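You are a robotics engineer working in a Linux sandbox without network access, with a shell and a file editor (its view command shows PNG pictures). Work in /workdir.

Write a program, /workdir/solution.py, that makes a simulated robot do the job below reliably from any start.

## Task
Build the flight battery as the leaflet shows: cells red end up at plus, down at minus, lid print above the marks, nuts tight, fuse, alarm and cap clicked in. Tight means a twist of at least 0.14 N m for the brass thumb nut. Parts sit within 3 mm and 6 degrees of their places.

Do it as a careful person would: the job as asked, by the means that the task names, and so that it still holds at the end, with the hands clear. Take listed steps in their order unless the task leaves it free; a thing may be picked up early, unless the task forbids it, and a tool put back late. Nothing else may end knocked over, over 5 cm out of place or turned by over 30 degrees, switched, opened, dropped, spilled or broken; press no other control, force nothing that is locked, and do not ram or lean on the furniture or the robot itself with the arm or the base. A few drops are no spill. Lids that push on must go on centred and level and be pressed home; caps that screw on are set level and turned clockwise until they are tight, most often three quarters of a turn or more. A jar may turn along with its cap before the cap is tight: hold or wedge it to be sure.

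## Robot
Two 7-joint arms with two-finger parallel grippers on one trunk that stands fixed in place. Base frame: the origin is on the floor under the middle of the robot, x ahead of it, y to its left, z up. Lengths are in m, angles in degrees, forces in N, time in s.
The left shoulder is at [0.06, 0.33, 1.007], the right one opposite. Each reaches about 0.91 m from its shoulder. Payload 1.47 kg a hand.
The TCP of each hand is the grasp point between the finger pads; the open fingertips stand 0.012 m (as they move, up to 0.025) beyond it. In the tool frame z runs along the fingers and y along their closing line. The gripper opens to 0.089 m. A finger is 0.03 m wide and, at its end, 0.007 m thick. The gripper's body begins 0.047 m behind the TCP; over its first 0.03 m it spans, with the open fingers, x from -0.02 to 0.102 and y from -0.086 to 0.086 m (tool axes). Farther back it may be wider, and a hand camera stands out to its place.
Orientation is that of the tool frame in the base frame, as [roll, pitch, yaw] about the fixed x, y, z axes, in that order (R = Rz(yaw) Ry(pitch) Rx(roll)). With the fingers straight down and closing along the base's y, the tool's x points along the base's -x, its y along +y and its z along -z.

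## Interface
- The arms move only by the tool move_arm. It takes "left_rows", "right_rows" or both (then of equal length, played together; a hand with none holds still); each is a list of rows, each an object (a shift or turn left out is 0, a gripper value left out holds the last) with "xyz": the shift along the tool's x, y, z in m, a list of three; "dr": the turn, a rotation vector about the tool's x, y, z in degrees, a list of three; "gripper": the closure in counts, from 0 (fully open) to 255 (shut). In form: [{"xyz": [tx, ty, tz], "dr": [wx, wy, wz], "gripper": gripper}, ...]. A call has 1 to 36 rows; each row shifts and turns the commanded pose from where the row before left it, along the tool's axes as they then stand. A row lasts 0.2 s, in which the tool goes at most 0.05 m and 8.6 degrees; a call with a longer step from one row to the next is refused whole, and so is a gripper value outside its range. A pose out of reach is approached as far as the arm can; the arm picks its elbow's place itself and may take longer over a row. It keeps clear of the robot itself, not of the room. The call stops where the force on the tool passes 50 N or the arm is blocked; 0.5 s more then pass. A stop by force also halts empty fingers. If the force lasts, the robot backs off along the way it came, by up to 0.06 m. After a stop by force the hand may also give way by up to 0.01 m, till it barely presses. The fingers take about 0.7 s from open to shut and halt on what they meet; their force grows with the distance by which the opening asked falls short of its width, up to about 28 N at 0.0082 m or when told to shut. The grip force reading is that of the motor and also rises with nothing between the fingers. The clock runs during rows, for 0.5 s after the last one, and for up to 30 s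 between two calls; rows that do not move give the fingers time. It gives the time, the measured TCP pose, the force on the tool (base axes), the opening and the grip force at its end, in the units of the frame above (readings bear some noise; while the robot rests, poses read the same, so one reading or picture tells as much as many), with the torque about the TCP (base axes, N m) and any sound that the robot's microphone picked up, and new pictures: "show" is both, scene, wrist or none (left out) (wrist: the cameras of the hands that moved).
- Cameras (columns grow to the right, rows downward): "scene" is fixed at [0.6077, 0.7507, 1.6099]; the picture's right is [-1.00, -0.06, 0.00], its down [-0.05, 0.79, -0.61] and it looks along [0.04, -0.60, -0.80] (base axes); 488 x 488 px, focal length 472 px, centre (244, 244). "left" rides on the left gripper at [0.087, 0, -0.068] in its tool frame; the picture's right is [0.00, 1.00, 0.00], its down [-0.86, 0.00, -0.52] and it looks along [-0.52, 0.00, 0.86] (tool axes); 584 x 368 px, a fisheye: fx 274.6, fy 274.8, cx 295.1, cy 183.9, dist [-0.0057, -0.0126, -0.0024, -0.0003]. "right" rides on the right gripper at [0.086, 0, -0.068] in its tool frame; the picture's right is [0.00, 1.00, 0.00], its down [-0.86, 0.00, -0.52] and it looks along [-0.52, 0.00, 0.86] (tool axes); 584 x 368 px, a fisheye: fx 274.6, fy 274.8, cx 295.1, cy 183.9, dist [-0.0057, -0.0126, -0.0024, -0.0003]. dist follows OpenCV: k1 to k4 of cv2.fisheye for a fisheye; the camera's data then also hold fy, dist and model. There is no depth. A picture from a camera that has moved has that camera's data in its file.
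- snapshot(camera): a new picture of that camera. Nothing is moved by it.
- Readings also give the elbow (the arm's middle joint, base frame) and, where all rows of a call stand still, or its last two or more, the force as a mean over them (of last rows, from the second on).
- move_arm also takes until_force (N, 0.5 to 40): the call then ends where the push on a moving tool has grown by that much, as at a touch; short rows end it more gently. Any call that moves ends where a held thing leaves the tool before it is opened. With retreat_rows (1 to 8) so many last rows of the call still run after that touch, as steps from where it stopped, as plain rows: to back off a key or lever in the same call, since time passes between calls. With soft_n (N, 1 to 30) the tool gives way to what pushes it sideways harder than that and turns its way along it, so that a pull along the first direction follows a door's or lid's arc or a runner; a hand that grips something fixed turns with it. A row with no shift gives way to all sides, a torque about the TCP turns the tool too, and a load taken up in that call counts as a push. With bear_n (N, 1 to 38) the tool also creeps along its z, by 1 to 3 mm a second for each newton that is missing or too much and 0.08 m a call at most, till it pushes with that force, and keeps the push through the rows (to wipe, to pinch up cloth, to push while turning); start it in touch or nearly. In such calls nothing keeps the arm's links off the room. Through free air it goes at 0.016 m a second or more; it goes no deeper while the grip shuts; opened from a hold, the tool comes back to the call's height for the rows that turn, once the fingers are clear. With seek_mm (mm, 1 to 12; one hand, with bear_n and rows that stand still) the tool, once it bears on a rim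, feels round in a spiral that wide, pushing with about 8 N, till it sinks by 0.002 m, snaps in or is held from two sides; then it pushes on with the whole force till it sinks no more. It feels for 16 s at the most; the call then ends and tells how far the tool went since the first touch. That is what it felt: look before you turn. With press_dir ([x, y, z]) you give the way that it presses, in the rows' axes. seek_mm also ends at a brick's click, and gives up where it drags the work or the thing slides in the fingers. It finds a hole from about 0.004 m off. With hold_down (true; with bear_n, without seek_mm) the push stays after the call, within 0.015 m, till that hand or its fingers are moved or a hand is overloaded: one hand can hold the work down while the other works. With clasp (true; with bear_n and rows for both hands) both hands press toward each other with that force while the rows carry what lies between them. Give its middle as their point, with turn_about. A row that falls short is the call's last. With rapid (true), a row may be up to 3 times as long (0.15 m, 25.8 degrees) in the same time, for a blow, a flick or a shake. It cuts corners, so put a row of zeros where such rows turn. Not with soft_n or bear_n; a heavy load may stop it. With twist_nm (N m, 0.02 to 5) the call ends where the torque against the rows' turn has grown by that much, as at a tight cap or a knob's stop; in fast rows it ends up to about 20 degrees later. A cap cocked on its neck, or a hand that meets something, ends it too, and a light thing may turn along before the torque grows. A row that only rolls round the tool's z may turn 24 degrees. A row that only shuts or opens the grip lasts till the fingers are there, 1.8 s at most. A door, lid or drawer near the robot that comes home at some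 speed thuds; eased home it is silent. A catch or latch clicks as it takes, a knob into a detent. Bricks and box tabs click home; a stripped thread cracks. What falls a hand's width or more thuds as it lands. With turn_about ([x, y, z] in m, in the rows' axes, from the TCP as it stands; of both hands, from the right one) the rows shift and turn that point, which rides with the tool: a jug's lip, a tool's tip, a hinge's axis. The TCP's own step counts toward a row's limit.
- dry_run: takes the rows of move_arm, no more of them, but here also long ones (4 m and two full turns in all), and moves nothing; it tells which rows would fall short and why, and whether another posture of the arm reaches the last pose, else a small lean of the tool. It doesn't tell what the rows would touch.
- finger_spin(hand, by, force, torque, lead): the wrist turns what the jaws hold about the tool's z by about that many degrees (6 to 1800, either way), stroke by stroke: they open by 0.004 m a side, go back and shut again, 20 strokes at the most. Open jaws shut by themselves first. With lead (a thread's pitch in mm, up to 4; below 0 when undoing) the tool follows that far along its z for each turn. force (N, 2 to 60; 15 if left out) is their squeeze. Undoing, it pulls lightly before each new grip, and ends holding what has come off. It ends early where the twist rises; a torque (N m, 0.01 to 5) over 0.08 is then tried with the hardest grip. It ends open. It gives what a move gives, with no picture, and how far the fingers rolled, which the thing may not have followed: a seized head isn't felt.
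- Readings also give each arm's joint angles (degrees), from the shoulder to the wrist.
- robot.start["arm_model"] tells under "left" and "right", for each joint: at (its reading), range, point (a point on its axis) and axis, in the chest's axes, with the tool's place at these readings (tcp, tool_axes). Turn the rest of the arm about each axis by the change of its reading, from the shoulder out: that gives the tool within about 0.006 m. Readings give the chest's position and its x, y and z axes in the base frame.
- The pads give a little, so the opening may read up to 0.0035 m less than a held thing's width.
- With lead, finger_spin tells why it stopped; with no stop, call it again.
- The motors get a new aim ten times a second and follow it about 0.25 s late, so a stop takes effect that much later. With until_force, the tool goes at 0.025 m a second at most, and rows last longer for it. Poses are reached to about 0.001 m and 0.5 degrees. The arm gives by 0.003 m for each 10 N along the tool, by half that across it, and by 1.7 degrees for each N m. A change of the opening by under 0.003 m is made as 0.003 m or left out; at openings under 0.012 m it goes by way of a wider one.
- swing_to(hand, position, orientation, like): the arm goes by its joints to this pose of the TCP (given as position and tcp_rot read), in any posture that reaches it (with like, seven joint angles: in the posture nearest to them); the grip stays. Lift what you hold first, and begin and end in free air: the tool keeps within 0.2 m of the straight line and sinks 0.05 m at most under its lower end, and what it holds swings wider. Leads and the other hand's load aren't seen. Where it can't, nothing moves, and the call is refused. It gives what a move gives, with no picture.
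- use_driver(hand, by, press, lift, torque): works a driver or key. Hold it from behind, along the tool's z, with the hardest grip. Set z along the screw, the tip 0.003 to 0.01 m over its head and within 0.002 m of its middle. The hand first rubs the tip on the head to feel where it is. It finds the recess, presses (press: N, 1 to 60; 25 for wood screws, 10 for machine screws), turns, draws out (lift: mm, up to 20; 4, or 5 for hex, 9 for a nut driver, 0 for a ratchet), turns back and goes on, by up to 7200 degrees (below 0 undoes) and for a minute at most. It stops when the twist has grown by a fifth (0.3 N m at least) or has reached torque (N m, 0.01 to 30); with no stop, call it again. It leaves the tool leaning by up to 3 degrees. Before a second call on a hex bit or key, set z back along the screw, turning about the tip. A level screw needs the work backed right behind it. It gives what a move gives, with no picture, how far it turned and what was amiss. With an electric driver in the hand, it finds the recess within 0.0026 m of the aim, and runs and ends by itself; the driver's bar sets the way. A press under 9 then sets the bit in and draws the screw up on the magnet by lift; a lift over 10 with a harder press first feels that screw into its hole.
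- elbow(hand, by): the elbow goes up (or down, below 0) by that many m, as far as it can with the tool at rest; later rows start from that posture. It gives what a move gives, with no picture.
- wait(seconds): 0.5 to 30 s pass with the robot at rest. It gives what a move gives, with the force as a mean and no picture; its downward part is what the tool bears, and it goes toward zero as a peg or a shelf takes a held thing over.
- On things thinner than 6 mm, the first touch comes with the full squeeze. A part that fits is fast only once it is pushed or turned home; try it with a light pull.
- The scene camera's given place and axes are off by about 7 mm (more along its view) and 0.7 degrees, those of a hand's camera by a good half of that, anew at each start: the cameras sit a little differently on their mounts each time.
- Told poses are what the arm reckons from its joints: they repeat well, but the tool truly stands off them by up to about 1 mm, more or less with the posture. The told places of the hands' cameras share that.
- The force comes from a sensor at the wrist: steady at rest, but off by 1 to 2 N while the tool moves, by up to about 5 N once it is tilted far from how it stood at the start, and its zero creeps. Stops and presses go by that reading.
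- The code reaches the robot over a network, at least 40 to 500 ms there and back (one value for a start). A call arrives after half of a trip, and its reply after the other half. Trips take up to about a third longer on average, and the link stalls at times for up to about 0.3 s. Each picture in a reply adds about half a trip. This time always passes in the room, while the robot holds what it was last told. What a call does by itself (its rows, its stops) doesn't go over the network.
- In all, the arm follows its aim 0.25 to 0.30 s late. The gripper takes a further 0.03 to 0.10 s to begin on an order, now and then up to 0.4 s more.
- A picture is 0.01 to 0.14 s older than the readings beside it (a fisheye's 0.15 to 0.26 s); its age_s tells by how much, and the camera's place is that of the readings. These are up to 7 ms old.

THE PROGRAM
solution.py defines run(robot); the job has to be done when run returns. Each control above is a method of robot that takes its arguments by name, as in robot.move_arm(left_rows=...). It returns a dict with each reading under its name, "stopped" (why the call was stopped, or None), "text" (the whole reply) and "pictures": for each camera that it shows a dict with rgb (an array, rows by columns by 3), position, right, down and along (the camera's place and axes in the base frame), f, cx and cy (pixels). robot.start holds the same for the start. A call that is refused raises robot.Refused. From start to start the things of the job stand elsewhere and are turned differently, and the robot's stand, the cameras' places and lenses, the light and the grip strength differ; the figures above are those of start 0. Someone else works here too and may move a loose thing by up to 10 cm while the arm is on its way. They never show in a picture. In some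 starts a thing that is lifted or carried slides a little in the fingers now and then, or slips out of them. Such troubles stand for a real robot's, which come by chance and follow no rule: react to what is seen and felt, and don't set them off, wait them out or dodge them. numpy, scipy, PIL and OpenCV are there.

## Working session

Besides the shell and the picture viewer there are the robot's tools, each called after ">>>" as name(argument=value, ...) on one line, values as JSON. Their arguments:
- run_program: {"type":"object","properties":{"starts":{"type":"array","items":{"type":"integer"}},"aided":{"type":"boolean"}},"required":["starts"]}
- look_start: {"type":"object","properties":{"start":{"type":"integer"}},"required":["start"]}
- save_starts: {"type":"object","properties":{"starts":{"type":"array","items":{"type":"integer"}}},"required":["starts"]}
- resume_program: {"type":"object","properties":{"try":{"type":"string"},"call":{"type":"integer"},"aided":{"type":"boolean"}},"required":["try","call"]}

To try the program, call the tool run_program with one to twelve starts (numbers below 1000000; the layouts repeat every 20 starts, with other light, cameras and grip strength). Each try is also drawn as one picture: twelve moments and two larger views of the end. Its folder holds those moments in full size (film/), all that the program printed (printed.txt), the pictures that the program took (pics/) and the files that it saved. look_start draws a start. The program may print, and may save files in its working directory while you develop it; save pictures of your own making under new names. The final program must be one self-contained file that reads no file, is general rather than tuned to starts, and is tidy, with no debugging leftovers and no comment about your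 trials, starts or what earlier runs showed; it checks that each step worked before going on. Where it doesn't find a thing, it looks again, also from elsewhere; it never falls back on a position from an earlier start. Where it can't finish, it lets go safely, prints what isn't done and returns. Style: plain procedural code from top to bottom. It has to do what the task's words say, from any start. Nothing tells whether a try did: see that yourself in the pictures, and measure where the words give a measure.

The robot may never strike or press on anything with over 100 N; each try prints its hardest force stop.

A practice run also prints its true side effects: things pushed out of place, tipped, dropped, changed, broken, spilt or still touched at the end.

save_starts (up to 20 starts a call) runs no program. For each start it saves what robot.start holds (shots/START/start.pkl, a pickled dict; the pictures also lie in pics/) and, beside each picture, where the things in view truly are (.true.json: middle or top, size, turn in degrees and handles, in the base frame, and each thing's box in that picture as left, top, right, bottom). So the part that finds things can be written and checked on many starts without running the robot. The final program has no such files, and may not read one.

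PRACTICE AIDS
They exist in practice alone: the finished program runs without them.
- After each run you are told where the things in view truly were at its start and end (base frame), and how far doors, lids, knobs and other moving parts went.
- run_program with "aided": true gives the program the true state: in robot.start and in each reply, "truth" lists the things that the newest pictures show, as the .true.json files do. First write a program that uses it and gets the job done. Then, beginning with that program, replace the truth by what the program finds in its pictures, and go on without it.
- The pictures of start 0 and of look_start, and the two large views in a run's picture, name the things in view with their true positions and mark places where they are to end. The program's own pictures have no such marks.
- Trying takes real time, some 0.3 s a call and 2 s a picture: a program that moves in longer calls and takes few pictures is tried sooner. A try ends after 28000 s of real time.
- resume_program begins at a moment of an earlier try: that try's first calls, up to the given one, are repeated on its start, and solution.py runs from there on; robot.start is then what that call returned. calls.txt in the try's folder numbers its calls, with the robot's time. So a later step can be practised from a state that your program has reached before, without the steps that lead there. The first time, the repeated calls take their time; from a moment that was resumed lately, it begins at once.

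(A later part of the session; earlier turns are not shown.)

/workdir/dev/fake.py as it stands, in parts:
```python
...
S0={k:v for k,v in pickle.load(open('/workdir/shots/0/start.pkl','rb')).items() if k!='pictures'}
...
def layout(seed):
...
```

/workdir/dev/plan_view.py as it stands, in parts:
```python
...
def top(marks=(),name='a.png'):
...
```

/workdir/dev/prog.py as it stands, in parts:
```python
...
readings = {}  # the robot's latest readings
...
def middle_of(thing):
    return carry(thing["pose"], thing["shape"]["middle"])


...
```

```bash
cd /workdir/dev; cat src/c_vision.py
```

```text
# ---------------------------------------------------------------- pictures

# Against the table's grey: log red/green, log blue/green, their spreads, least and most brightness.
COLOURS = {
    "table": (0.0, 0.0, 0.04, 0.05, 0.76, 1.15), "wood": (0.21, -0.36, 0.04, 0.08, 0.65, 1.55),
    "orange": (0.5, -0.53, 0.09, 0.14, 0.4, 1.8), "red": (1.0, -0.1, 0.2, 0.12, 0.65, 1.7),
    "brass": (0.26, -0.88, 0.06, 0.17, 0.55, 1.3), "yellow": (0.26, -1.08, 0.05, 0.2, 1.15, 2.0),
    "lime": (0.02, -0.56, 0.05, 0.13, 0.6, 1.8), "green": (-0.6, -0.58, 0.15, 0.11, 0.5, 1.4),
    "blue": (-0.4, 0.35, 0.17, 0.11, 0.45, 1.5), "slate": (0.0, 0.02, 0.05, 0.06, 0.25, 0.68),
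    "black": (0.0, -0.01, 0.06, 0.08, 0.0, 0.45), "steel": (0.0, 0.0, 0.06, 0.07, 1.12, 2.0),
    "white": (0.04, -0.06, 0.06, 0.07, 1.1, 2.2),
}
NAMES = list(COLOURS)
VIVID = ("orange", "red", "brass", "yellow", "lime", "green", "blue")  # these can be told in the shade too
WORTH = 120  # edge points err alike, so a body counts for no more than this many in one picture
NARROW_REACHES, WIDE_REACHES = (4, 3, 2, 2, 1.5), (10, 6, 3, 2, 2, 1.5)  # pixels searched for an edge, step by step
LEVEL_DOUBT = spread((8, 8, 0.3), (0.2, 0.2, 4))  # of a thing that stands level, as first found
CROSS = cv2.getStructuringElement(cv2.MORPH_CROSS, (3, 3))


def project(view, points):
    """Pixels of points given in the camera's frame."""
    x, y, z = points[..., 0], points[..., 1], points[..., 2]
    fx, fy, cx, cy, *dist = view["lens"]
    off = np.sqrt(x * x + y * y) + 1e-9
    angle = np.arctan2(off, z)
    square = angle * angle
    scale = angle / off * (1 + square * (dist[0] + square * (dist[1] + square * (dist[2] + square * dist[3]))))
    return np.stack([cx + fx * x * scale, cy + fy * y * scale], -1).astype(points.dtype)


def pixels_of(view, points):
    return project(view, carry(inverse(view["camera"]), points))


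def in_picture(view, pixels, border=4):
    limit = np.array(view["rgb"].shape[1::-1]) - 1 - border
    return (((pixels > border) & (pixels < limit)).all(-1)
            & (np.linalg.norm(pixels - view["lens"][2:4], axis=-1) < view["lens"][0] - border))


def sample(image, pixels, how=cv2.INTER_LINEAR):
    return cv2.remap(image, np.asarray(pixels, np.float32), None, how)


@lru_cache(maxsize=None)
def coarse_rays(lens, size):
    """The rays of a picture at half its size, in the camera's frame."""
    rows, columns = np.mgrid[0.5:size[0]:2, 0.5:size[1]:2]
    x, y = (columns - lens[2]) / lens[0], (rows - lens[3]) / lens[1]
    angle = off = np.hypot(x, y) + 1e-9
    for _ in range(8):
        angle = off / np.polyval([*lens[:3:-1], 1], angle ** 2)
    return np.dstack([x / off * np.sin(angle), y / off * np.sin(angle), np.cos(angle)]).astype(np.float32)


def hand_thing(hand):
    return {"kind": "hand", "shape": hand_shape(round(readings[hand + "_gripper_width"] / MM)), "pose": tool(hand)}


def tool(hand):
    rotation = Rotation.from_euler("xyz", readings[hand + "_tcp_rot"], degrees=True).as_matrix()
    return frame(readings[hand + "_position"], rotation)


def view_from(hand, picture):
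    axes = Rotation.from_matrix(np.transpose([picture["right"], picture["down"], picture["along"]])).as_matrix()
    own = hand_thing(hand)
    own["shape"] = {**own["shape"], "blocks": own["shape"]["blocks"][:-4]}
    return {"rgb": np.asarray(picture["rgb"]), "hands": [own, hand_thing(OTHER[hand])], "hand": hand,
            "width": readings[hand + "_gripper_width"],
            "lens": tuple(map(float, (picture["f"], picture["fy"], picture["cx"], picture["cy"], *picture["dist"]))),
            "camera": frame(picture["position"], axes) @ mounts.get(hand, np.eye(4))}


def table_grey(view):
    """The colour of the bare table, from the plain pixels whose rays end on it."""
    rays = coarse_rays(view["lens"], view["rgb"].shape[:2]) @ view["camera"][:3, :3].T
    spots = view["camera"][:3, 3] + rays * (TABLE - view["camera"][2, 3]) / np.minimum(rays[..., 2:], -1e-3)
    rgb = view["rgb"][::2, ::2].astype(np.float32)
    plain = (np.abs(spots[..., :2] - (0.7, 0)) < (0.2, 0.6)).all(-1) & (np.ptp(rgb, axis=2) < 0.25 * rgb.max(2))
    plain &= rgb[..., 1] > 0.6 * np.percentile(rgb[..., 1], 70)
    if plain.mean() > 0.08:
        whites[view["hand"]] = np.median(rgb[plain], axis=0)
    return whites.get(view["hand"], np.full(3, 110, np.float32))


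def likeness(view):
    """For each colour, how like it each pixel is, from 0 to 255."""
    if view.get("likeness") is None:
        rgb = cv2.GaussianBlur(view["rgb"].astype(np.float32), (0, 0), 0.6) / table_grey(view)
        red, green, blue = np.log(np.moveaxis(rgb, 2, 0) + 0.1)
        light = np.log(rgb.max(2) + 0.01)
        layers = []
        for name, (warm, cool, warm_spread, cool_spread, least, most) in COLOURS.items():
            least *= 0.35 if view.get("shaded") and name in VIVID else 1
            beyond = np.clip(light, float(np.log(least + 0.01)), float(np.log(most))) - light
            square = ((red - green - warm) / warm_spread) ** 2 + ((blue - green - cool) / cool_spread) ** 2
            layers.append((255 / (1 + (square + (beyond / 0.06) ** 2) / 8) ** 4).astype(np.uint8))
        view["likeness"] = np.array(layers)
    return view["likeness"]


def paint(view, thing):
    """Adds a thing to what a picture is expected to show."""
    eye, shape = inverse(thing["pose"]) @ view["camera"], thing["shape"]
    points = carry(inverse(eye), shape["edges"][0])
    pixels = project(view, points[points[:, 2] > 0]) / 2
    if len(pixels):
        (left, top), (right, bottom) = np.maximum([pixels.min(0) - 2, pixels.max(0) + 3], 0).astype(int)
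        rays, label, depth = (image[top:bottom, left:right] for image in (
            coarse_rays(view["lens"], view["rgb"].shape[:2]), view["label"], view["depth"]))
        far, found = (a.reshape(depth.shape) for a in
                      cast(shape["blocks"], eye[:3, 3], rays.reshape(-1, 3) @ eye[:3, :3].T))
        nearer = far < depth
        depth[nearer] = (far + 0.02 * (found == 0) * (thing["kind"] in BOARDS))[nearer]
        label[nearer] = np.array([NAMES.index(b["colour"]) if b["colour"] != "hole" else 0
                                  for b in shape["blocks"]])[found[nearer]]


def expect(views, known):
    """Sets what the pictures should show with only the known things there."""
    for view in views:
        inside = in_picture(view, project(view, coarse_rays(view["lens"], view["rgb"].shape[:2])))
        view["label"], view["depth"] = np.zeros(inside.shape, np.uint8), np.float32(2) * inside
        for thing in known + view["hands"]:
            paint(view, thing)


def evidence(view, colours):
    """How much better each colour explains the pixels than the known things do, and those things' distances."""
    like = likeness(view)
    label, depth = (cv2.resize(view[name], like.shape[:0:-1], interpolation=cv2.INTER_NEAREST)
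                    for name in ("label", "depth"))
    known = np.maximum(np.take_along_axis(like, label[None], 0)[0], like[0]).astype(np.float32)
    gains = []
    for colour in colours:
        own, rival = like[NAMES.index(colour)], known if colour == "wood" else np.maximum(known, like[1]) + 3
        gain = (own - rival) / (own + rival + 5)
        # Blur takes about a pixel off each coloured patch.
        gains.append(gain if colour in ("slate", "black", "wood") else cv2.dilate(gain, CROSS))
    return gains, depth


# ---------------------------------------------------------------- finding parts by their colours

def blocked(eye, points, others, slack=MM):
    """Which points the other things hide from the eye."""
    rays, far = unit(points - eye), np.linalg.norm(points - eye, axis=1)
    hidden = np.zeros(len(points), bool)
    for other in others:
        offset, back = middle_of(other) - eye, inverse(other["pose"])
        near = np.linalg.norm(offset - rays * np.clip(rays @ offset, 0, far)[:, None], axis=1)
        near = near < other["shape"]["radius"]
        if near.any():
            depth = cast(other["shape"]["blocks"], carry(back, eye), rays[near] @ back[:3, :3].T)[0]
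            hidden[near] |= depth < far[near] - slack
    return hidden


def likely_spots(kind, views, count, near, within):
    """The places over the table where a kind's colour shows unexplained in most pictures."""
    shape = shape_of(kind)
    colour = KEY_COLOURS.get(kind, shape["blocks"][0]["colour"])
    step = 4 * MM
    plan = np.moveaxis(np.mgrid[0.486:0.96:step, -0.66:0.66:step], 0, -1).astype(np.float32)
    heights = {"cell": (13, 40), "panel": (6, 52)}.get(kind, (20,) if stands_level(kind) else (5, 10, 15))
    shelves = (28, 62, 84, 102, 116) if pack_parts() else ()  # heights at which a part may lie on the pack
    points = np.stack([np.insert(plan, 2, TABLE + height * MM, axis=2) for height in heights + shelves])
    allowed = np.linalg.norm(points[..., :2] - near[:2], axis=-1) < within
    allowed[len(heights):] &= over_pack(points[len(heights):])
    total, seen = np.zeros((2,) + points.shape[:-1], np.float32)
    for view in views:
        (gain,), depth = evidence(view, [colour])
        for layer, spots in enumerate(carry(inverse(view["camera"]).astype(np.float32), points)):
            pixels = project(view, spots)
            visible = sample(depth, pixels, cv2.INTER_NEAREST) > np.linalg.norm(spots, axis=-1)
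            total[layer] += sample(gain, pixels) * visible
            seen[layer] += visible
    blur = np.clip(0.3 * shape["radius"] / step, 1, 14) if kind != "cell" else 1.5
    strength = np.maximum(total / (seen + 0.5), 0)
    strength = ndimage.gaussian_filter(strength, (0, blur, blur)) * allowed
    peaks = np.argwhere((strength == ndimage.maximum_filter(strength, (3, 5, 5))) & (strength > 0.1 * strength.max()))
    return [points[tuple(peak)] for peak in sorted(peaks, key=lambda peak: -strength[tuple(peak)])[:count]]


def views_of(views, spot, radius):
    """The nearest few pictures that show a place."""
    usable = [view for view in views if in_picture(view, pixels_of(view, spot), -radius / 2 / MM)]
    return sorted(usable, key=lambda view: np.linalg.norm(view["camera"][:3, 3] - spot))[:4]


def scorer(shape, usable, spot):
    """A function that gives, for poses near the spot, the picture area explained and the area shown."""
    colours, starts = np.unique(shape["colours"], return_index=True)
    layers = [evidence(view, colours) for view in usable]

    def score(poses):
        explained, shown = np.zeros((2, len(poses)))
        for view, (gains, depth) in zip(usable, layers):
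            seen = (inverse(view["camera"]) @ poses).astype(np.float32)
            points = shape["points"] @ seen[:, :3, :3].transpose(0, 2, 1) + seen[:, None, :3, 3]
            middles = seen[:, :3, :3] @ shape["middle"] + seen[:, :3, 3]
            sights = (-np.einsum("nij,ni->nj", seen[:, :3, :3], middles) @ SIGHTS.T).argmax(1)
            pixels, far = project(view, points), np.sqrt(np.einsum("...i,...i", points, points))
            areas = shape["areas"][sights] * (sample(depth, pixels, cv2.INTER_NEAREST) > far - 2 * MM)
            areas *= (float(np.linalg.norm(view["camera"][:3, 3] - spot)) / far) ** 2
            for gain, first, last in zip(gains, starts, [*starts[1:], None]):
                explained += (sample(gain, pixels[:, first:last]) * areas[:, first:last]).sum(1)
            shown += areas.sum(1)
        return explained / max(len(usable), 1), shown / max(len(usable), 1)
    return score


def height_of(shape, poses):
    """How far each pose holds a body above the table and the boards; below 0 where it sinks in."""
    points = shape["corners"] @ poses[..., :3, :3].swapaxes(-1, -2) + poses[..., None, :3, 3]
    heights = points[..., 2] - TABLE
    for board in things:
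        if board["kind"] in BOARDS and board["shape"] is not shape:
            plate = distance_to(board["shape"]["blocks"][0], carry(inverse(board["pose"]), points))
            heights = np.minimum(heights, plate)
    return heights.min(-1)


def climb(shape, merit, poses, steps, free=(1, 1, 1, 1, 1, 1)):
    """Improves each pose by trial steps along and about its axes; gives the poses best first."""
    levers = np.sqrt((shape["half"] ** 2).sum() - shape["half"] ** 2)
    moves = np.diag(np.r_[1, 1, 1, 1.3 / levers])[np.array(free, bool)]
    pivot, rows = frame(shape["middle"]), np.arange(len(poses))
    merits = merit(poses)
    for step in steps:
        trials = poses[:, None] @ (pivot @ twisted(np.r_[moves, -moves] * step) @ inverse(pivot))
        found = merit(trials.reshape(-1, 4, 4)).reshape(len(poses), -1)
        ahead, behind = np.hsplit(found, 2)
        bend = np.maximum(2 * merits[:, None] - ahead - behind, 1e-6)
        joint = poses @ pivot @ twisted(np.clip((ahead - behind) / 2 / bend, -1, 1) @ moves * step) @ inverse(pivot)
        trials = np.concatenate([trials, joint[:, None], poses[:, None]], 1)
        found = np.c_[found, merit(joint), merits]
        poses, merits = trials[rows, found.argmax(1)], found.max(1)
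    return poses[np.argsort(-merits)]


def ways_up(kind):
    """Directions in a part's frame that may point up as it lies."""
    if stands_level(kind):
        return [Z]
    if kind in ("cell", "nut"):
        return [turn(Y, angle) @ Z for angle in range(0, 181, 30)]
    ups = [up for up in product((-1, 0, 1), repeat=3) if any(up) and (up[1], up[0]) >= (0, 0)]
    if kind in ("lid", "grid", "panel"):
        return [np.array(up, float) for up in (*ups, (0, -1, 0)) if np.abs(up).sum() == 1 and not up[0]]
    return unit(np.array(ups, float))


def sameness(kind, one, other):
    """How far apart two poses of a part are, in m, where turns that leave it as it looks don't count."""
    shape = shape_of(kind)
    axes = [Z] if kind in ("cell", "nut") else [X, Y] if kind == "panel" else [X, Z]
    cosines = [(one[:3, :3] @ axis) @ (other[:3, :3] @ axis) for axis in axes]
    cosines = [c if axis is Z or stands_level(kind) or kind == "lid" else abs(c) for c, axis in zip(cosines, axes)]
    apart = np.linalg.norm(carry(one, shape["middle"]) - carry(other, shape["middle"]))
    return apart + np.arccos(np.clip(min(cosines), -1, 1)) * shape["radius"]


def distinct(kind, poses, count):
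    kept = []
    for pose in poses:
        if len(kept) < count and all(sameness(kind, pose, other) > 5 * MM for other in kept):
            kept.append(pose)
    return np.array(kept)


def flipped(shape, pose, axis, degrees):
    return pose @ frame(shape["middle"], turn(axis, degrees)) @ frame(-shape["middle"])


def settled(shape, pose):
    """The pose turned into its nearest rest and let down onto what is under it."""
    up = pose[:3, :3] @ shape["rests"][(shape["rests"] @ pose[2, :3]).argmax()]
    middle = frame(carry(pose, shape["middle"]))
    pose = shifted(middle @ frame(rotation=turn_onto(up, Z)) @ inverse(middle) @ pose, 0.01 * Z)
    for _ in range(8):
        pose = shifted(pose, -height_of(shape, pose) * Z)
    return pose


def overlap(thing):
    """The share of a thing's surface that lies well inside the known things."""
    skin = carry(thing["pose"], thing["shape"]["skin"])
    inside = np.zeros(len(skin), bool)
    for other in things:
        points, blocks = carry(inverse(other["pose"]), skin), other["shape"]["blocks"]
        if np.linalg.norm(middle_of(other) - middle_of(thing)) < other["shape"]["radius"] + thing["shape"]["radius"]:
            inside |= (block_at(blocks, points[:, None] + 2 * MM * AXES) >= 0).all(1)
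    return inside.mean()


def thing_near(kind, views, spot, guesses=()):
    """The resting thing near the spot that explains the pictures' colours and edges best."""
    shape = shape_of(kind)
    views = views_of(views, spot, shape["radius"])
    score = scorer(shape, views, spot)
    planar, long = stands_level(kind), shape["radius"] > 0.06
    free = (1, 1, 0, 0, 0, 1) if planar else (1, 1, 1, 1, 1, kind not in ("cell", "nut"))

    def merit(poses):
        height = 0 if planar else height_of(shape, poses) / MM
        return score(poses)[0] - 0.03 * np.maximum(-height - 1, 0) - 0.025 * np.clip(height - 1.5, 0, 8)

    seeds = []
    for up in ways_up(kind):
        poses = np.array([frame(spot, turn(Z, yaw) @ turn_onto(up, Z)) for yaw in range(0, 360, 12)])
        poses = poses @ frame(-shape["middle"])
        sink = carry(poses[0], shape["edges"][0])[:, 2].min() - TABLE - (0 if planar else 4 * MM)
        poses[:, 2, 3] -= min(sink, 0) if over_pack(spot) else sink
        merits = merit(poses)
        peaks = np.flatnonzero((merits >= np.roll(merits, 1)) & (merits >= np.roll(merits, -1)))
        seeds += list(poses[peaks[np.argsort(-merits[peaks])[:4 if planar else 2]]])
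    step = np.clip(0.15 * shape["radius"], 2.5 * MM, 12 * MM)
    poses = distinct(kind, climb(shape, merit, np.array(seeds), step * np.array([1, 1, 0.7]), free), 7)
    poses = climb(shape, merit, poses, np.geomspace(0.7 * step, 1.2 * MM, 6), free)
    if long:
        variants = [poses[0] @ frame(X * shift * MM) for shift in (-50, -25, 25, 50)]
    else:
        variants = [flipped(shape, poses[0], *way) for way in ((Z, 180), (X, 180), (Y, 90), (Y, -90))]
    poses = climb(shape, merit, np.r_[poses, variants], np.array([3, 2, 1.5, 1, 0.7, 0.5]) * MM, free)
    poses = distinct(kind, poses, 3 if planar else 6)
    doubt = LEVEL_DOUBT if planar else spread(3, 8)
    reaches = (12, 9, 6, 4, 3, 2) if long else (4, 3, 2, 1.5)

    def sharpened(pose):
        thing = new_thing(kind, pose)
        (good, count), = measure([[thing]], views, [doubt], reaches=reaches)
        (explained,), (shown,) = score(thing["pose"][None])
        upright = thing["pose"][2, 2] > 0.96
        return {**thing, "match": explained / (shown + 0.05), "fit": good / (count + 10), "edges": count,
                "merit": merit(thing["pose"][None])[0] + 0.1 * upright - 3 * overlap(thing)}

    merits = merit(poses)
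    if long and not planar:
        guesses = [*guesses, settled(shape, poses[0])]
    elif kind == "nut":  # its outline tells little of how it lies
        ways = [turn(Z, yaw) @ turn(Y, tilt) for yaw, tilt in ((0, 0), (0, 180), *product(range(0, 360, 20), [90]))]
        rests = [settled(shape, frame(carry(poses[0], shape["middle"]) - way @ shape["middle"], way)) for way in ways]
        guesses = [*guesses, *climb(shape, merit, np.array(rests), np.array([2, 1, 0.5]) * MM, (1, 1, 1, 0, 0, 0))]
    found = [sharpened(pose) for pose in [*poses[merits >= merits[0] - 0.25], *guesses]]
    if kind in (*BOARDS, "lid"):
        found += [sharpened(flipped(shape, thing["pose"], Z, 180)) for thing in found[:2]]
    most = max(thing["edges"] for thing in found) + 10
    for thing in found:
        thing["merit"] += (2 * thing["fit"] - 0.8) * thing["edges"] / most
    return max(found, key=lambda thing: thing["merit"])


def search(kind, views, near, within, rivals=()):
    """The best unexplained thing of a kind that the pictures show within a distance of a place, or else the best
    of its rivals. None if none is credible."""
    found = list(rivals)
    for spot in likely_spots(kind, views, 3 if shape_of(kind)["radius"] > 0.06 else 8, near, within):
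        found.append(thing_near(kind, views, spot))
        if found[-1]["match"] > 0.55 and found[-1]["fit"] > 0.7:
            return found[-1]
    credible = [thing for thing in found if thing["fit"] > 0.25 and thing["match"] > 0.3 * (1 - thing["fit"])]
    return max(credible, key=lambda thing: thing["merit"], default=None)


def white_border(views, length):
    """The pose of a straight border of that length, roughly along y, beyond which the table's plane looks white.
    None if there is none."""
    xs, ys, steps, found = np.arange(0.78, 1.08, 2 * MM), np.arange(-0.5, 0.5, 4 * MM), 0, []
    for view in views:
        pixels = pixels_of(view, np.concatenate(np.meshgrid(xs, ys, TABLE, indexing="ij"), 2))
        light = np.maximum(sample((view["rgb"] / table_grey(view)).min(2), pixels), 1.05)
        clear = in_picture(view, pixels)
        steps += np.clip(light[2:] - light[:-2], -0.15, 0.15) * (clear[2:] & clear[:-2])
    rows, columns = np.indices((len(xs) - 2, len(ys)))
    for slope in np.arange(-0.45, 0.451, 0.005) if views else ():
        sheared = sample(steps, np.dstack([columns, rows + slope * ys / (2 * MM)]))
        means = ndimage.uniform_filter1d(sheared, round(length / np.hypot(1, slope) / (4 * MM)), mode="constant")
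        row, column = np.unravel_index(means.argmax(), means.shape)
        found.append((means.max(), xs[row + 1] + slope * ys[column], ys[column], -np.arctan(slope) / DEGREE))
    strength, x, y, heading = max(found, default=(0, 0, 0, 0))
    return frame((x, y, TABLE), turn(Z, heading)) if strength > 0.1 else None


# ---------------------------------------------------------------- measuring by edges

def edge_lines(view, camera, points, tangents):
    """For edge points in the base frame: their pixels, the picture's directions across them, and how many
    pixels they go that way as they move along each axis."""
    back = inverse(camera)
    pixels = project(view, carry(back, points))
    slopes = np.stack([project(view, carry(back, points + 1e-5 * axis)) - pixels for axis in (X, Y, Z)], -1) / 1e-5
    across = unit(np.einsum("nij,nj->ni", slopes, tangents))[:, ::-1] * (-1, 1)
    return pixels, across, np.einsum("ni,nij->nj", across, slopes)


def rises(view, pixels, across, steps):
    """How the colour changes at steps across each edge point."""
    line = pixels[:, None] + across[:, None] * np.r_[steps[0] - 0.5, steps, steps[-1] + 0.5][:, None]
    corner = np.clip(line.min((0, 1)) - 5, 0, np.array(view["rgb"].shape[1::-1]) - 8).astype(int)
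    right, bottom = np.maximum(line.max((0, 1)) + 6, corner + 8).astype(int)
    image = cv2.GaussianBlur(view["rgb"][corner[1]:bottom, corner[0]:right].astype(np.float32), (0, 0), 0.6)
    along = across[:, None, ::-1] * (1, -1)
    profile = sum(sample(image, line - corner + side * along, cv2.INTER_CUBIC) for side in (-0.7, 0.7)) / 2
    return profile[:, 2:] - profile[:, :-2]


def likely_offsets(view, thing, eye, points, lines, reach, ways):
    """The edge points' offsets under the one shift of a thing that puts its colours on the right sides of them.
    The ways are the three directions of that shift, each as long as it is free."""
    pixels, across, slopes = lines
    steps, back, blocks = np.arange(-reach - 4, reach + 4.1, 0.5), inverse(thing["pose"]), thing["shape"]["blocks"]
    names = np.array([-1 if b["colour"] in ("hole", "steel") else NAMES.index(b["colour"]) for b in blocks] + [-1])
    sides = [names[cast(blocks, carry(back, eye), unit(points + side * unit(slopes) - eye) @ back[:3, :3].T)[1]]
             for side in (-0.6 * MM, 0.6 * MM)]
    votes = 0.06 * np.sqrt(np.minimum(np.linalg.norm(rises(view, pixels, across, steps), axis=2), 60))
    for sign, colours in zip((-1, 1), sides):
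        for colour in set(colours[(sides[0] != sides[1]) & (colours >= 0)]):
            rows = (colours == colour) & (sides[0] != sides[1])
            like = sample(likeness(view)[colour], pixels[rows, None] + across[rows, None] * steps[:, None])
            like = np.minimum(like / 80, 1)
            votes[rows] += sign * ndimage.correlate1d(like, np.sign(np.arange(-8, 9)) / 8, mode="nearest")
    shifts = np.mgrid[-7:8, -7:8, -7:8].reshape(3, -1) / 7
    shifts = shifts[:, np.linalg.norm(shifts, axis=0) <= 1]
    offsets = np.clip(slopes @ ways @ shifts * reach / np.median(np.linalg.norm(slopes, axis=1)), -reach - 4, reach + 4)
    met = np.take_along_axis(votes, np.round(2 * (offsets - steps[0])).astype(int), 1).mean(0)
    return offsets[:, (met - 0.04 * (shifts ** 2).sum(0)).argmax()]


def edge_offsets(view, lines, reach, likely=0, outward=None):
    """How many pixels across each edge point the picture's edge lies, and the weight of that. With outward,
    only steps from dark to light that way count."""
    pixels, across, slopes = lines
    pixels, steps = pixels + across * np.reshape(likely, (-1, 1)), np.arange(-reach - 0.5, reach + 0.6, 0.5)
    rise = rises(view, pixels, across, steps)
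    if outward is None:
        rise = np.linalg.norm(rise, axis=2)
    else:
        rise = np.maximum(rise.sum(2) * np.sign((slopes * outward).sum(1))[:, None], 0)
    before, at, after, steps = rise[:, :-2], rise[:, 1:-1], rise[:, 2:], steps[1:-1]
    merit = np.sqrt(at) * (at >= before) * (at >= after) * np.exp(-(steps / reach) ** 2)
    peak = np.arange(len(pixels)), merit.argmax(1)
    offsets = steps[peak[1]] + ((before - after) / 4 / np.minimum(before - 2 * at + after, -1e-6))[peak]
    weights = np.clip((at[peak] - 3) / 15, 0, 1) * (merit[peak] > 0) * in_picture(view, pixels, reach + 3)
    return likely + offsets, weights / (1 + (4 * offsets / reach) ** 2) * (2 / reach) ** 2


def twist_terms(pose, points, slopes):
    """The slopes with a twist of the pose that carries the points."""
    local = slopes @ pose[:3, :3]
    return np.c_[local, np.cross(carry(inverse(pose), points), local)]


def visible_edges(thing, eye, others):
    points, tangents = outline_samples(thing["shape"], carry(inverse(thing["pose"]), eye))
    points, tangents = carry(thing["pose"], points), tangents @ thing["pose"][:3, :3].T
    keep = ~blocked(eye, points, [thing]) & (np.abs((unit(points - eye) * tangents).sum(1)) < 0.95)
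    points, tangents = points[keep], tangents[keep]
    aside = unit(np.cross(tangents, points - eye)) * 0.8 * MM
    keep = ~blocked(eye, np.r_[points + aside, points - aside], others, 3 * MM).reshape(2, -1).any(0)
    return points[keep], tangents[keep]


def measure(groups, views, doubts, view_doubts=None, reaches=NARROW_REACHES, axes=None):
    """Fits rigid groups of things to the pictures' edges, each camera being free to shift a little. A doubt is a
    group's spread along and about the given axes, else the base's. The first thing of a group counts most;
    for each of those it gives how many edge points fit, and of how many."""
    axes = axes or [np.eye(3)] * len(groups)
    origins = [frame(middle_of(group[0]), rotation) for group, rotation in zip(groups, axes)]
    members = [(i, thing, inverse(origins[i]) @ thing["pose"]) for i, group in enumerate(groups) for thing in group]
    origins += [view["camera"] for view in views]
    stiffness = np.concatenate([*doubts, *(view_doubts or [spread(0.4, 0.1)] * len(views))]) ** -2.0
    twists = np.zeros((len(origins), 6))
    for reach in reaches:
        poses = origins @ twisted(twists)
        matrix, pull = np.diag(stiffness), -stiffness * twists.ravel()
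        fits = np.zeros((len(groups), 2))
        for (i, thing, _), (j, view) in product(members, enumerate(views, len(groups))):
            first, eye = thing is groups[i][0], poses[j][:3, 3]
            if reach > 4 and not first:
                continue
            points, tangents = visible_edges(thing, eye, all_but(thing) + view["hands"])
            inside = in_picture(view, project(view, carry(inverse(poses[j]), points)), 6)
            points, tangents = points[inside], tangents[inside]
            if len(points):
                lines = edge_lines(view, poses[j], points, tangents)
                ways = origins[i][:3, :3] * doubts[i][:3] / doubts[i][:3].max()
                likely = likely_offsets(view, thing, eye, points, lines, reach, ways) if reach > 4 else 0
                offsets, weights = edge_offsets(view, lines, min(reach, 4), likely)
                fits[i] += np.multiply(first, (((weights > 0.05) & (np.abs(offsets) < 0.8)).sum(), len(points)))
                weights = weights * WORTH / (WORTH + len(points)) * (1 if first else 0.3)
                terms = np.c_[twist_terms(poses[i], points, lines[2]), -twist_terms(poses[j], points, lines[2])]
                columns = np.r_[6 * i:6 * i + 6, 6 * j:6 * j + 6]
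                matrix[np.ix_(columns, columns)] += terms.T @ (terms * weights[:, None])
                pull[columns] += terms.T @ (weights * offsets)
        twists += np.linalg.solve(matrix, pull).reshape(-1, 6)
        for i, thing, offset in members:
            thing["pose"] = origins[i] @ twisted(twists[i]) @ offset
    for view, twist in zip(views, twists[len(groups):]):
        view["refined"] = view["camera"] @ twisted(twist)
    return fits


def calibrate(hand, views):
    """Finds how a camera sits on its mount from the outline of its own fingers at several openings."""
    stiffness, twist = spread(3.5, 0.25) ** -2.0, np.zeros(6)
    for reach in (28, 20, 14, 10, 6, 4, 3, 2, 2, 1.5, 1.5):
        matrix, pull, fits = np.diag(stiffness), -stiffness * twist, []
        for view in views:
            blocks, pose = finger_blocks(view["width"]), view["hands"][0]["pose"]
            camera = view["camera"] @ twisted(twist)
            points, tangents = edge_samples(blocks, MM)
            eye = carry(inverse(pose), camera[:3, 3])
            aside = unit(np.cross(tangents, points - eye)) * 0.5 * MM
            one, other = (cast(blocks, eye, unit(points + side * aside - eye))[1] >= 0 for side in (-1, 1))
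            keep = (one != other) & (points[:, 2] > tip_at(view["width"]) - 24 * MM)
            outward = (aside * np.where(one, 1, -1)[:, None])[keep] @ pose[:3, :3].T
            points, tangents = carry(pose, points[keep]), tangents[keep] @ pose[:3, :3].T
            lines = edge_lines(view, camera, points, tangents)
            offsets, weights = edge_offsets(view, lines, reach, outward=outward)
            terms = -twist_terms(camera, points, lines[2])
            matrix += terms.T @ (terms * weights[:, None])
            pull += terms.T @ (weights * offsets)
            fits += list((weights > 0.05) & (np.abs(offsets) < 0.8))
        twist += np.linalg.solve(matrix, pull)
    if np.mean(fits) > 0.6:
        mounts[hand] = twisted(twist)
    return hand in mounts
```

```bash
cd /workdir/dev; cat src/a_geometry.py src/b_shapes.py; cat plan_view.py; cat full.sh build.sh
```

```text
"""Builds the flight battery: finds each part with the hand cameras, then fits it."""
from contextlib import suppress
from functools import lru_cache, partial
from itertools import groupby, product

import cv2
import numpy as np
from scipy import ndimage
from scipy.spatial.transform import Rotation

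MM = 0.001
DEGREE = np.pi / 180
TABLE = 0.740  # its height
FRONT = 0.51   # the least x that is safely on it
X, Y, Z = np.eye(3)
HANDS = ("left", "right")
OTHER = {"left": "right", "right": "left"}

readings = {}  # the robot's latest readings
aims = {}      # each hand's commanded pose, where it is known better than from the readings
holding = {}   # for a hand that holds something: the thing, its pose in the tool frame and the grip
mounts = {}    # each camera's offset from its told place
whites = {}    # how each camera sees the table's grey
things = []    # all that has been found; a part of the pack has its seat under "fitted"
homes = {}     # where a board lay before it was slid
sounds = []    # what has been heard since a part was last taken
shunned = []   # the plans that have been tried in vain on the present part


class Setback(Exception):
    """A step that has not worked."""


def require(outcome, trouble):
    if not outcome:
        raise Setback(trouble)
    return outcome


# ---------------------------------------------------------------- poses

def unit(v):
    return v / (np.linalg.norm(v, axis=-1, keepdims=True) + 1e-12)


def turn(axis, degrees):
    return cv2.Rodrigues(unit(np.array(axis, float)) * degrees * DEGREE)[0]


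def turn_vector(rotation):
    return Rotation.from_matrix(rotation).as_rotvec()


def angle_between(a, b):
    return np.degrees(np.arccos(np.clip(np.dot(unit(a), unit(b)), -1, 1)))


def turn_onto(a, b):
    """The shortest turn that takes direction a onto direction b."""
    axis = np.cross(a, b)
    return turn(axis if np.linalg.norm(axis) > 1e-9 else np.cross(a, X + 0.01 * Y), angle_between(a, b))


def frame(position=(0, 0, 0), rotation=np.eye(3)):
    pose = np.eye(4)
    pose[:3, :3], pose[:3, 3] = rotation, position
    return pose


def inverse(pose):
    return frame(-pose[:3, :3].T @ pose[:3, 3], pose[:3, :3].T)


def carry(pose, points):
    return points @ pose[:3, :3].T + pose[:3, 3]


def shifted(pose, shift):
    return frame(pose[:3, 3] + shift, pose[:3, :3])


def twisted(twists):
    """Poses from twists: a shift and a rotation vector each."""
    flat = np.reshape(twists, (-1, 6))
    poses = np.tile(np.eye(4), (len(flat), 1, 1))
    poses[:, :3, :3], poses[:, :3, 3] = Rotation.from_rotvec(flat[:, 3:]).as_matrix(), flat[:, :3]
    return poses.reshape(np.shape(twists)[:-1] + (4, 4))


def twist_between(start, end):
    """The twist, in the start's own axes, that leads to the end."""
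    step = inverse(start) @ end
    return np.r_[step[:3, 3], turn_vector(step[:3, :3])]


def spread(mm, degrees):
    return np.r_[np.broadcast_to(mm, 3) * MM, np.broadcast_to(degrees, 3) * DEGREE]


# ---------------------------------------------------------------- bodies made of blocks

def box(colour, x, y, z):
    """A block given by its ranges in mm; one number stands for a range about zero."""
    spans = np.array([(-s, s) if np.isscalar(s) else sorted(s) for s in (x, y, z)], float) * MM
    return {"colour": colour, "round": False, "mid": spans.mean(1), "half": np.ptp(spans, axis=1) / 2}


def slab(colour, middle, half, z):
    """A block given by its middle and half sizes in plan."""
    return box(colour, *[(m - h, m + h) for m, h in zip(middle, half)], z)


def rod(colour, x, radius, z):
    """An upright cylinder on the x axis."""
    return {**slab(colour, (x, 0), (radius, radius), z), "round": True}


def mirrored(axis, *blocks):
    return [{**block, "mid": block["mid"] * flip} for block in blocks for flip in (1, 1 - 2 * axis)]


def distance_to(block, points):
    """Signed distance from points to a block's surface."""
    a, b, c = (np.abs(points[..., k] - block["mid"][k]) - block["half"][k] for k in range(3))
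    if block["round"]:
        a = np.hypot(a + block["half"][0], b + block["half"][1]) - block["half"][0]
        b = np.minimum(a, 0)
    outside = np.sqrt(np.maximum(a, 0) ** 2 + np.maximum(b, 0) ** 2 + np.maximum(c, 0) ** 2)
    return outside + np.minimum(np.maximum(np.maximum(a, b), c), 0)


def block_at(blocks, points):
    """Index of the block that fills each point, or -1; a hole cuts the blocks before it."""
    found = np.full(points.shape[:-1], -1)
    for index, block in enumerate(blocks):
        found[distance_to(block, points) < 0] = -1 if block["colour"] == "hole" else index
    return found


def passage(block, eye, rays):
    """How far along the rays a block begins and ends."""
    start, half = (eye - block["mid"]).astype(np.float32), block["half"].astype(np.float32)
    middle, reach = -start[:, None] / rays, half[:, None] / np.abs(rays)
    if not block["round"]:
        return (middle - reach).max(0), (middle + reach).min(0)
    flat = rays[0] ** 2 + rays[1] ** 2
    nearest = -(start[0] * rays[0] + start[1] * rays[1]) / flat
    miss = (start[0] * rays[1] - start[1] * rays[0]) ** 2 / flat
    chord = np.sqrt(np.maximum(half[0] ** 2 - miss, 0) / flat)
    return np.maximum(middle[2] - reach[2], nearest - chord), np.minimum(middle[2] + reach[2], nearest + chord)


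def cast(blocks, eye, rays):
    """The distance to the first surface that each unit ray meets, and that block's index or -1."""
    rays = np.ascontiguousarray(np.where(np.abs(rays) < 1e-7, 1e-7, rays).T, np.float32)
    passages = [passage(block, eye, rays) for block in blocks]
    holes = [(k, *passages[k]) for k, block in enumerate(blocks) if block["colour"] == "hole"]
    depth, found = np.full(rays.shape[1], np.inf, np.float32), np.full(rays.shape[1], -1)
    for index, (block, (enter, leave)) in enumerate(zip(blocks, passages)):
        if block["colour"] != "hole":
            for _, begin, end in 2 * [hole for hole in holes if hole[0] > index]:
                enter = np.where((begin - 0.01 * MM < enter) & (enter < end), end, enter)
            hit = (enter > 0) & (enter < leave - 0.01 * MM) & (enter < depth + 0.01 * MM)
            depth[hit], found[hit] = enter[hit], index
    return depth, found


def steps_across(half, spacing):
    count = max(1, round(2 * half / spacing))
    return (np.arange(count) + 0.5) / count * 2 - 1


def outwards(radius, spacing):
    angles = np.pi * steps_across(max(np.pi * radius, 4 * spacing), spacing)
    return np.c_[np.cos(angles), np.sin(angles), 0 * angles]


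def rim_samples(block, spacing):
    """Rows of (place in block units, normal of one face, normal of the other) along a block's edges."""
    if block["round"]:
        return [(out + end, out, end) for out in outwards(block["half"][0], spacing) for end in (Z, -Z)]
    return [(t * along + a + b, a, b)
            for k, (along, one, other) in enumerate(((X, Y, Z), (Y, Z, X), (Z, X, Y)))
            for t in steps_across(block["half"][k], spacing) for a in (one, -one) for b in (other, -other)]


def edge_samples(blocks, spacing):
    """Points and tangents of the outer edges and colour borders of a body."""
    colours = np.array([block["colour"] for block in blocks] + ["hole"])
    points, tangents = [], []
    for index, block in enumerate(blocks):
        place, one, other = np.array(rim_samples(block, spacing)).transpose(1, 0, 2)
        at = block["mid"] + place * block["half"]
        around = np.array([block_at(blocks, at + 0.2 * MM * (a * one + b * other))
                           for a in (-1, 1) for b in (-1, 1)])
        filled = (around >= 0).sum(0)
        mixed = ((around >= 0) & (colours[around] != block["colour"])).any(0)
        if block["colour"] == "hole":
            keep = filled == 1
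        else:
            keep = (around[0] == index) & ((filled == 1) | (mixed & (filled < 4)))
        points.append(at[keep])
        tangents.append(np.cross(one, other)[keep])
    return np.concatenate(points), np.concatenate(tangents)


def outline_samples(shape, eye):
    """The edge samples of a body, with the flanks of its cylinders as the eye sees them."""
    points, tangents = ([part] for part in shape["edges"])
    for block in shape["blocks"]:
        towards = (eye - block["mid"]) * [1, 1, 0]
        cosine = block["half"][0] / (np.linalg.norm(towards) + 1e-9)
        if block["round"] and block["colour"] != "hole" and cosine < 1 and block["half"][2] > MM:
            heights = steps_across(block["half"][2], shape["spacing"])[:, None] * block["half"][2] * Z
            for side in (-1, 1):
                out = cosine * unit(towards) + side * np.sqrt(1 - cosine ** 2) * np.cross(Z, unit(towards))
                points.append(block["mid"] + out * block["half"][0] + heights)
                tangents.append(np.tile(Z, (len(heights), 1)))
    return np.concatenate(points), np.concatenate(tangents)


def face_samples(block, spacing):
    """Rows of (place in block units, normal scaled by the area it stands for) on a block's faces."""
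    half, rows = block["half"], []
    if block["round"]:
        around, heights = outwards(half[0], spacing), steps_across(half[2], spacing)
        area = 4 * np.pi * half[0] * half[2] / len(around) / len(heights)
        rows += [(out + t * Z, out * area) for out in around for t in heights]
    for i, j, k in [(0, 1, 2)] if block["round"] else [(0, 1, 2), (1, 2, 0), (2, 0, 1)]:
        cells = list(product(steps_across(half[i], spacing), steps_across(half[j], spacing)))
        area, axes = 4 * half[i] * half[j] / len(cells), np.eye(3)
        rows += [(a * axes[i] + b * axes[j] + side * axes[k], side * axes[k] * area)
                 for a, b in cells for side in (-1, 1) if not block["round"] or np.hypot(a, b) < 1]
    return rows


def surface_samples(blocks, spacing):
    """Points, area-scaled normals and colours of a body's outer faces, sorted by colour."""
    points, normals, colours = [], [], []
    for index, block in sorted(enumerate(blocks), key=lambda item: item[1]["colour"]):
        place, normal = np.array(face_samples(block, spacing)).transpose(1, 0, 2)
        at = block["mid"] + place * block["half"]
        under, over = (block_at(blocks, at + side * 0.1 * MM * unit(normal)) for side in (-1, 1))
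        keep = (over < 0) & (under == index)
        points += list(at[keep])
        normals += list(normal[keep])
        colours += [block["colour"]] * keep.sum()
    return np.array(points), np.array(normals), np.array(colours)


# ---------------------------------------------------------------- the parts
# Sizes are in mm. Each part's x runs along the pack, y across it and z up, as it is fitted.
# The base's marks face -y and begin with plus at -x.

WELLS = [-62.5 + 25 * k for k in range(6)]
WINDOWS = (-50, 0, 50)
STUD = 89
SOCKETS = {"fuse": -41.1, "alarm": 0, "cap": 39}
BLOCKS = {
    "base": [box("orange", 99, 21, (0, 18)), *mirrored(X, box("orange", (75, 99), 21, (18, 55))),
             *[rod("hole", x, 10.9, (6, 18)) for x in WELLS], *mirrored(Y, box("hole", 80, (14.4, 18), (7, 55))),
             *mirrored(X, rod("steel", STUD, 2, (55, 106)), rod("steel", STUD, 2.4, (106, 119.5)))],
    "studs": mirrored(X, rod("steel", STUD, 2.4, (106, 119.5))),
    "cell": [rod("blue", 0, 10.5, (0, 61)), rod("red", 0, 10.5, (61, 69.5)),
             rod("steel", 0, 4.5, (69, 70)), rod("steel", 0, 9, (0, 0.5))],
    "grid": [box("slate", 77, 14, (0, 10)), *mirrored(X, box("slate", (77, 99), 14, (0, 25))),
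             *[slab("hole", (x, 0), (21.5, 7.5), (0, 10)) for x in WINDOWS],
             *mirrored(X, rod("hole", STUD, 2.7, (0, 25)))],
    "link": [box("orange", 21, 7, (0, 1.2)), box("red", 9, 2.8, (1.2, 16))],
    "panel": [box("lime", 79, 1.5, (0, 89))],
    "lid": [box("orange", 99, 21, (0, 12)), *mirrored(X, rod("hole", STUD, 2.7, (0, 12))),
            *[slab(colour, (SOCKETS[plug], 0), half, (12, 20)) for plug, outer, rim, slot in
              (("fuse", "black", (15.7, 4), (13, 1)), ("alarm", "white", (12, 5.9), (8.8, 2.4)),
               ("cap", "yellow", (10, 6), (7.3, 3))) for colour, half in ((outer, rim), ("hole", slot))]],
    "nut": [rod("brass", 0, 10, (4.5, 15)), rod("brass", 0, 6.3, (0, 4.5)), rod("hole", 0, 2.6, (0, 15))],
    "fuse": [box("green", 14.5, 4, (0, 20)), *mirrored(X, box("steel", (4.4, 12.5), 0.5, (-7.2, 0)))],
    "alarm": [box("black", 11.8, 6.8, (0, 19.6)), box("white", 8.6, 2, (-6.2, 0)),
              *mirrored(X, rod("white", 5.8, 4.8, (19.6, 21.4)))],
    "cap": [box("yellow", 9.3, 5.3, (0, 16)), box("yellow", 6.8, 2.4, (-6.7, 0))],
    "tray": [box("wood", 125, 145, (0, 8)),
             *[slab(colour, (x, -68), (a - wall, b - wall), (8, 16))
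               for x, a, b in ((75, 17.6, 5.4), (0, 11.6, 7.6), (-75, 13.3, 7))
               for colour, wall in (("wood", 0), ("hole", 4.1))]],
    "rack": [box("wood", 110, 145, (0, 8)),
             *[slab(colour, middle, (half, half), (8, 18)) for middle in product((-60, 0, 60), (-110, -45))
               for colour, half in (("wood", 15.6), ("hole", 11.9))],
             *[slab(colour, (0, y), half, (8, 20)) for y in (46.3, 116.3)
               for colour, half in (("wood", (86, 7.4)), ("hole", (80.5, 2.2)))]],
    "leaflet": [box("white", 8, 222, (0, 310))],  # with a margin all round
}
BOARDS = ("tray", "rack")
KEY_COLOURS = {"link": "red"}  # what shows a part from afar, where that isn't its first block
AXES = np.r_[np.eye(3), -np.eye(3)]
# What may point up as a part rests, where that isn't just any axis.
RESTS = {"link": unit(np.array([Z, -Z, (0, 1, -0.28), (0, -1, -0.28)])),
         **dict.fromkeys(("cell", "nut"), np.r_[[Z, -Z], outwards(1, 0.02)])}


def tip_at(width):
    """How far the fingertips stand beyond the TCP at an opening."""
    return np.sqrt(0.055 ** 2 - (width / 2 - 0.0089) ** 2) - 0.031


def finger_blocks(width):
    pad, tip = width / 2 / MM + 0.15, tip_at(width) / MM
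    return mirrored(Y, box("black", (-15.5, 12.2), (pad, pad + 1.6), (tip - 38, tip)),
                    box("black", 15, (pad + 1.6, pad + 6.9), (tip - 39, tip - 1.2)),
                    box("black", 7, (pad + 6.9, pad + 13.8), (tip - 39, tip - 10.3)))


def hand_blocks(width):
    """The gripper with its linkage and camera, in the tool frame."""
    pad, tip = width / 2 / MM, tip_at(width) / MM
    linkage = mirrored(Y, box("black", 17, (pad + 1, pad + 19), (tip - 50, tip - 33)),
                       box("black", 17, (pad / 2, pad + 34), (tip - 62, tip - 44)),
                       box("black", 17, (pad / 4, min(pad + 50, 87)), (-85, tip - 54)))
    return finger_blocks(width) + linkage + [
        box("black", (-24, 30), 54, (-100, -47)), box("black", 40, 54, (-165, -100)),
        box("black", (-63, -30), 30, (-122, -78)), box("black", (30, 90), 18, (-130, -90)),
        box("black", (70, 118), 24, (-102, -56))]


def body_of(blocks, spacing):
    edges = edge_samples(blocks, spacing)
    middle = (edges[0].min(0) + edges[0].max(0)) / 2
    corners = [block["mid"] + block["half"] * np.array(place) for block in blocks if block["colour"] != "hole"
               for place in ([out + end for out in outwards(1, 0.4) for end in (Z, -Z)] if block["round"]
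                             else product((-1, 1), repeat=3))]
    return {"blocks": blocks, "spacing": spacing, "edges": edges, "middle": middle,
            "corners": np.r_[corners, edges[0][::7]],
            "half": np.ptp(edges[0], axis=0) / 2, "radius": np.linalg.norm(edges[0] - middle, axis=1).max()}


@lru_cache(maxsize=None)
def hand_shape(width_mm):
    shape = body_of(hand_blocks(width_mm * MM), 12 * MM)
    return {**shape, "skin": np.r_[shape["corners"], shape["edges"][0]]}


def sphere_directions(count):
    heights = steps_across(1, 2 / count)
    angles, radii = np.arange(count) * np.pi * (3 - np.sqrt(5)), np.sqrt(1 - heights ** 2)
    return np.c_[radii * np.cos(angles), radii * np.sin(angles), heights]


SIGHTS = sphere_directions(120)


@lru_cache(maxsize=None)
def shape_of(kind):
    """A part's blocks and samples, with the area that each sample shows toward each line of sight."""
    blocks = BLOCKS[kind]
    size = np.sqrt(np.prod(np.sort(2 * blocks[0]["half"])[1:]))
    shape = body_of(blocks, np.clip(size / 30, 1 * MM, 3 * MM))
    points, normals, colours = surface_samples(blocks, min(size / 11, 12 * MM))
    areas = []
    for sight in SIGHTS:
        rays = points - shape["middle"] - sight
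        free = cast(blocks, shape["middle"] + sight, unit(rays))[0] > np.linalg.norm(rays, axis=1) - MM
        areas.append(np.maximum(normals @ sight, 0) * free)
    skin = np.r_[surface_samples(blocks, min(size / 8, 8 * MM))[0], edge_samples(blocks, 3 * MM)[0]]
    return {**shape, "points": points.astype(np.float32), "colours": colours, "skin": skin,
            "rests": RESTS.get(kind, AXES),
            "areas": np.array(areas, np.float32) / np.sum(areas, axis=1).mean()}


def new_thing(kind, pose):
    return {"kind": kind, "shape": shape_of(kind), "pose": pose}


def middle_of(thing):
    return carry(thing["pose"], thing["shape"]["middle"])


def is_small(thing):
    return thing["shape"]["radius"] < 0.06


def all_but(*left_out):
    return [thing for thing in things if not any(thing is other for other in left_out)]


def pack_parts():
    return [thing for thing in things if "fitted" in thing]


def stands_level(kind):
    return kind in (*BOARDS, "base") or kind.startswith("pack")


def over_pack(points):
    """Which points lie over the pack's outline, once it has been begun."""
    found = np.zeros(points.shape[:-1], bool)
    for base in pack_parts():
        if base["kind"] == "base":
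            found |= (np.abs(carry(inverse(base["pose"]), points)[..., :2]) < (0.105, 0.028)).all(-1)
    return found


# top view of the model: things, optional marks
from prog import *
import cv2
def top(marks=(),name='a.png'):
    im=np.full((560,1300,3),235,np.uint8); px=lambda p:(int((0.65-p[1])*1000),int((1.02-p[0])*1000))
    cv2.line(im,px((0.482,0.65)),px((0.482,-0.65)),(0,0,0),1)
    for t in things:
        for p in carry(t['pose'],t['shape']['edges'][0]): cv2.circle(im,px(p),0,(60,60,200) if 'fitted' in t else (150,110,40) if t['kind'] in BOARDS else (0,120,0),1)
    for c,pts in marks:
        for p in pts: cv2.circle(im,px(p),2,c,-1)
    cv2.imwrite(name,im)
#!/bin/bash
cd /workdir/dev; ./build.sh
cat > /workdir/solution.py <<EOT
import sys; sys.path.insert(0,'/workdir/dev')
import dbg
def run(robot): dbg.run(robot)
EOT
#!/bin/sh
cd /workdir/dev && cat src/[a-z]_*.py > prog.py
```

```bash
cd /workdir/dev; ./build.sh; cat > /tmp/a1.py <<'E'
from fake import *
readings.update(S0); layout(8)
for t in things: print(t['kind'],middle_of(t).round(3),t['pose'][2,:3].round(2))
import plan_view; plan_view.top()
E
PYTHONPATH=. python3 /tmp/a1.py; ls /workdir/shots/8/pics
```

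```text
000_left.json
000_left.png
000_left.true.json
000_right.json
000_right.png
000_right.true.json
000_scene.json
000_scene.png
000_scene.true.jsonTraceback (most recent call last):
  File "/tmp/a1.py", line 1, in <module>
    from fake import *
  File "/workdir/dev/fake.py", line 3, in <module>
    import sys,pickle,time,traceback,collections,numpy as np,cv2
ModuleNotFoundError: No module named 'cv2'
```

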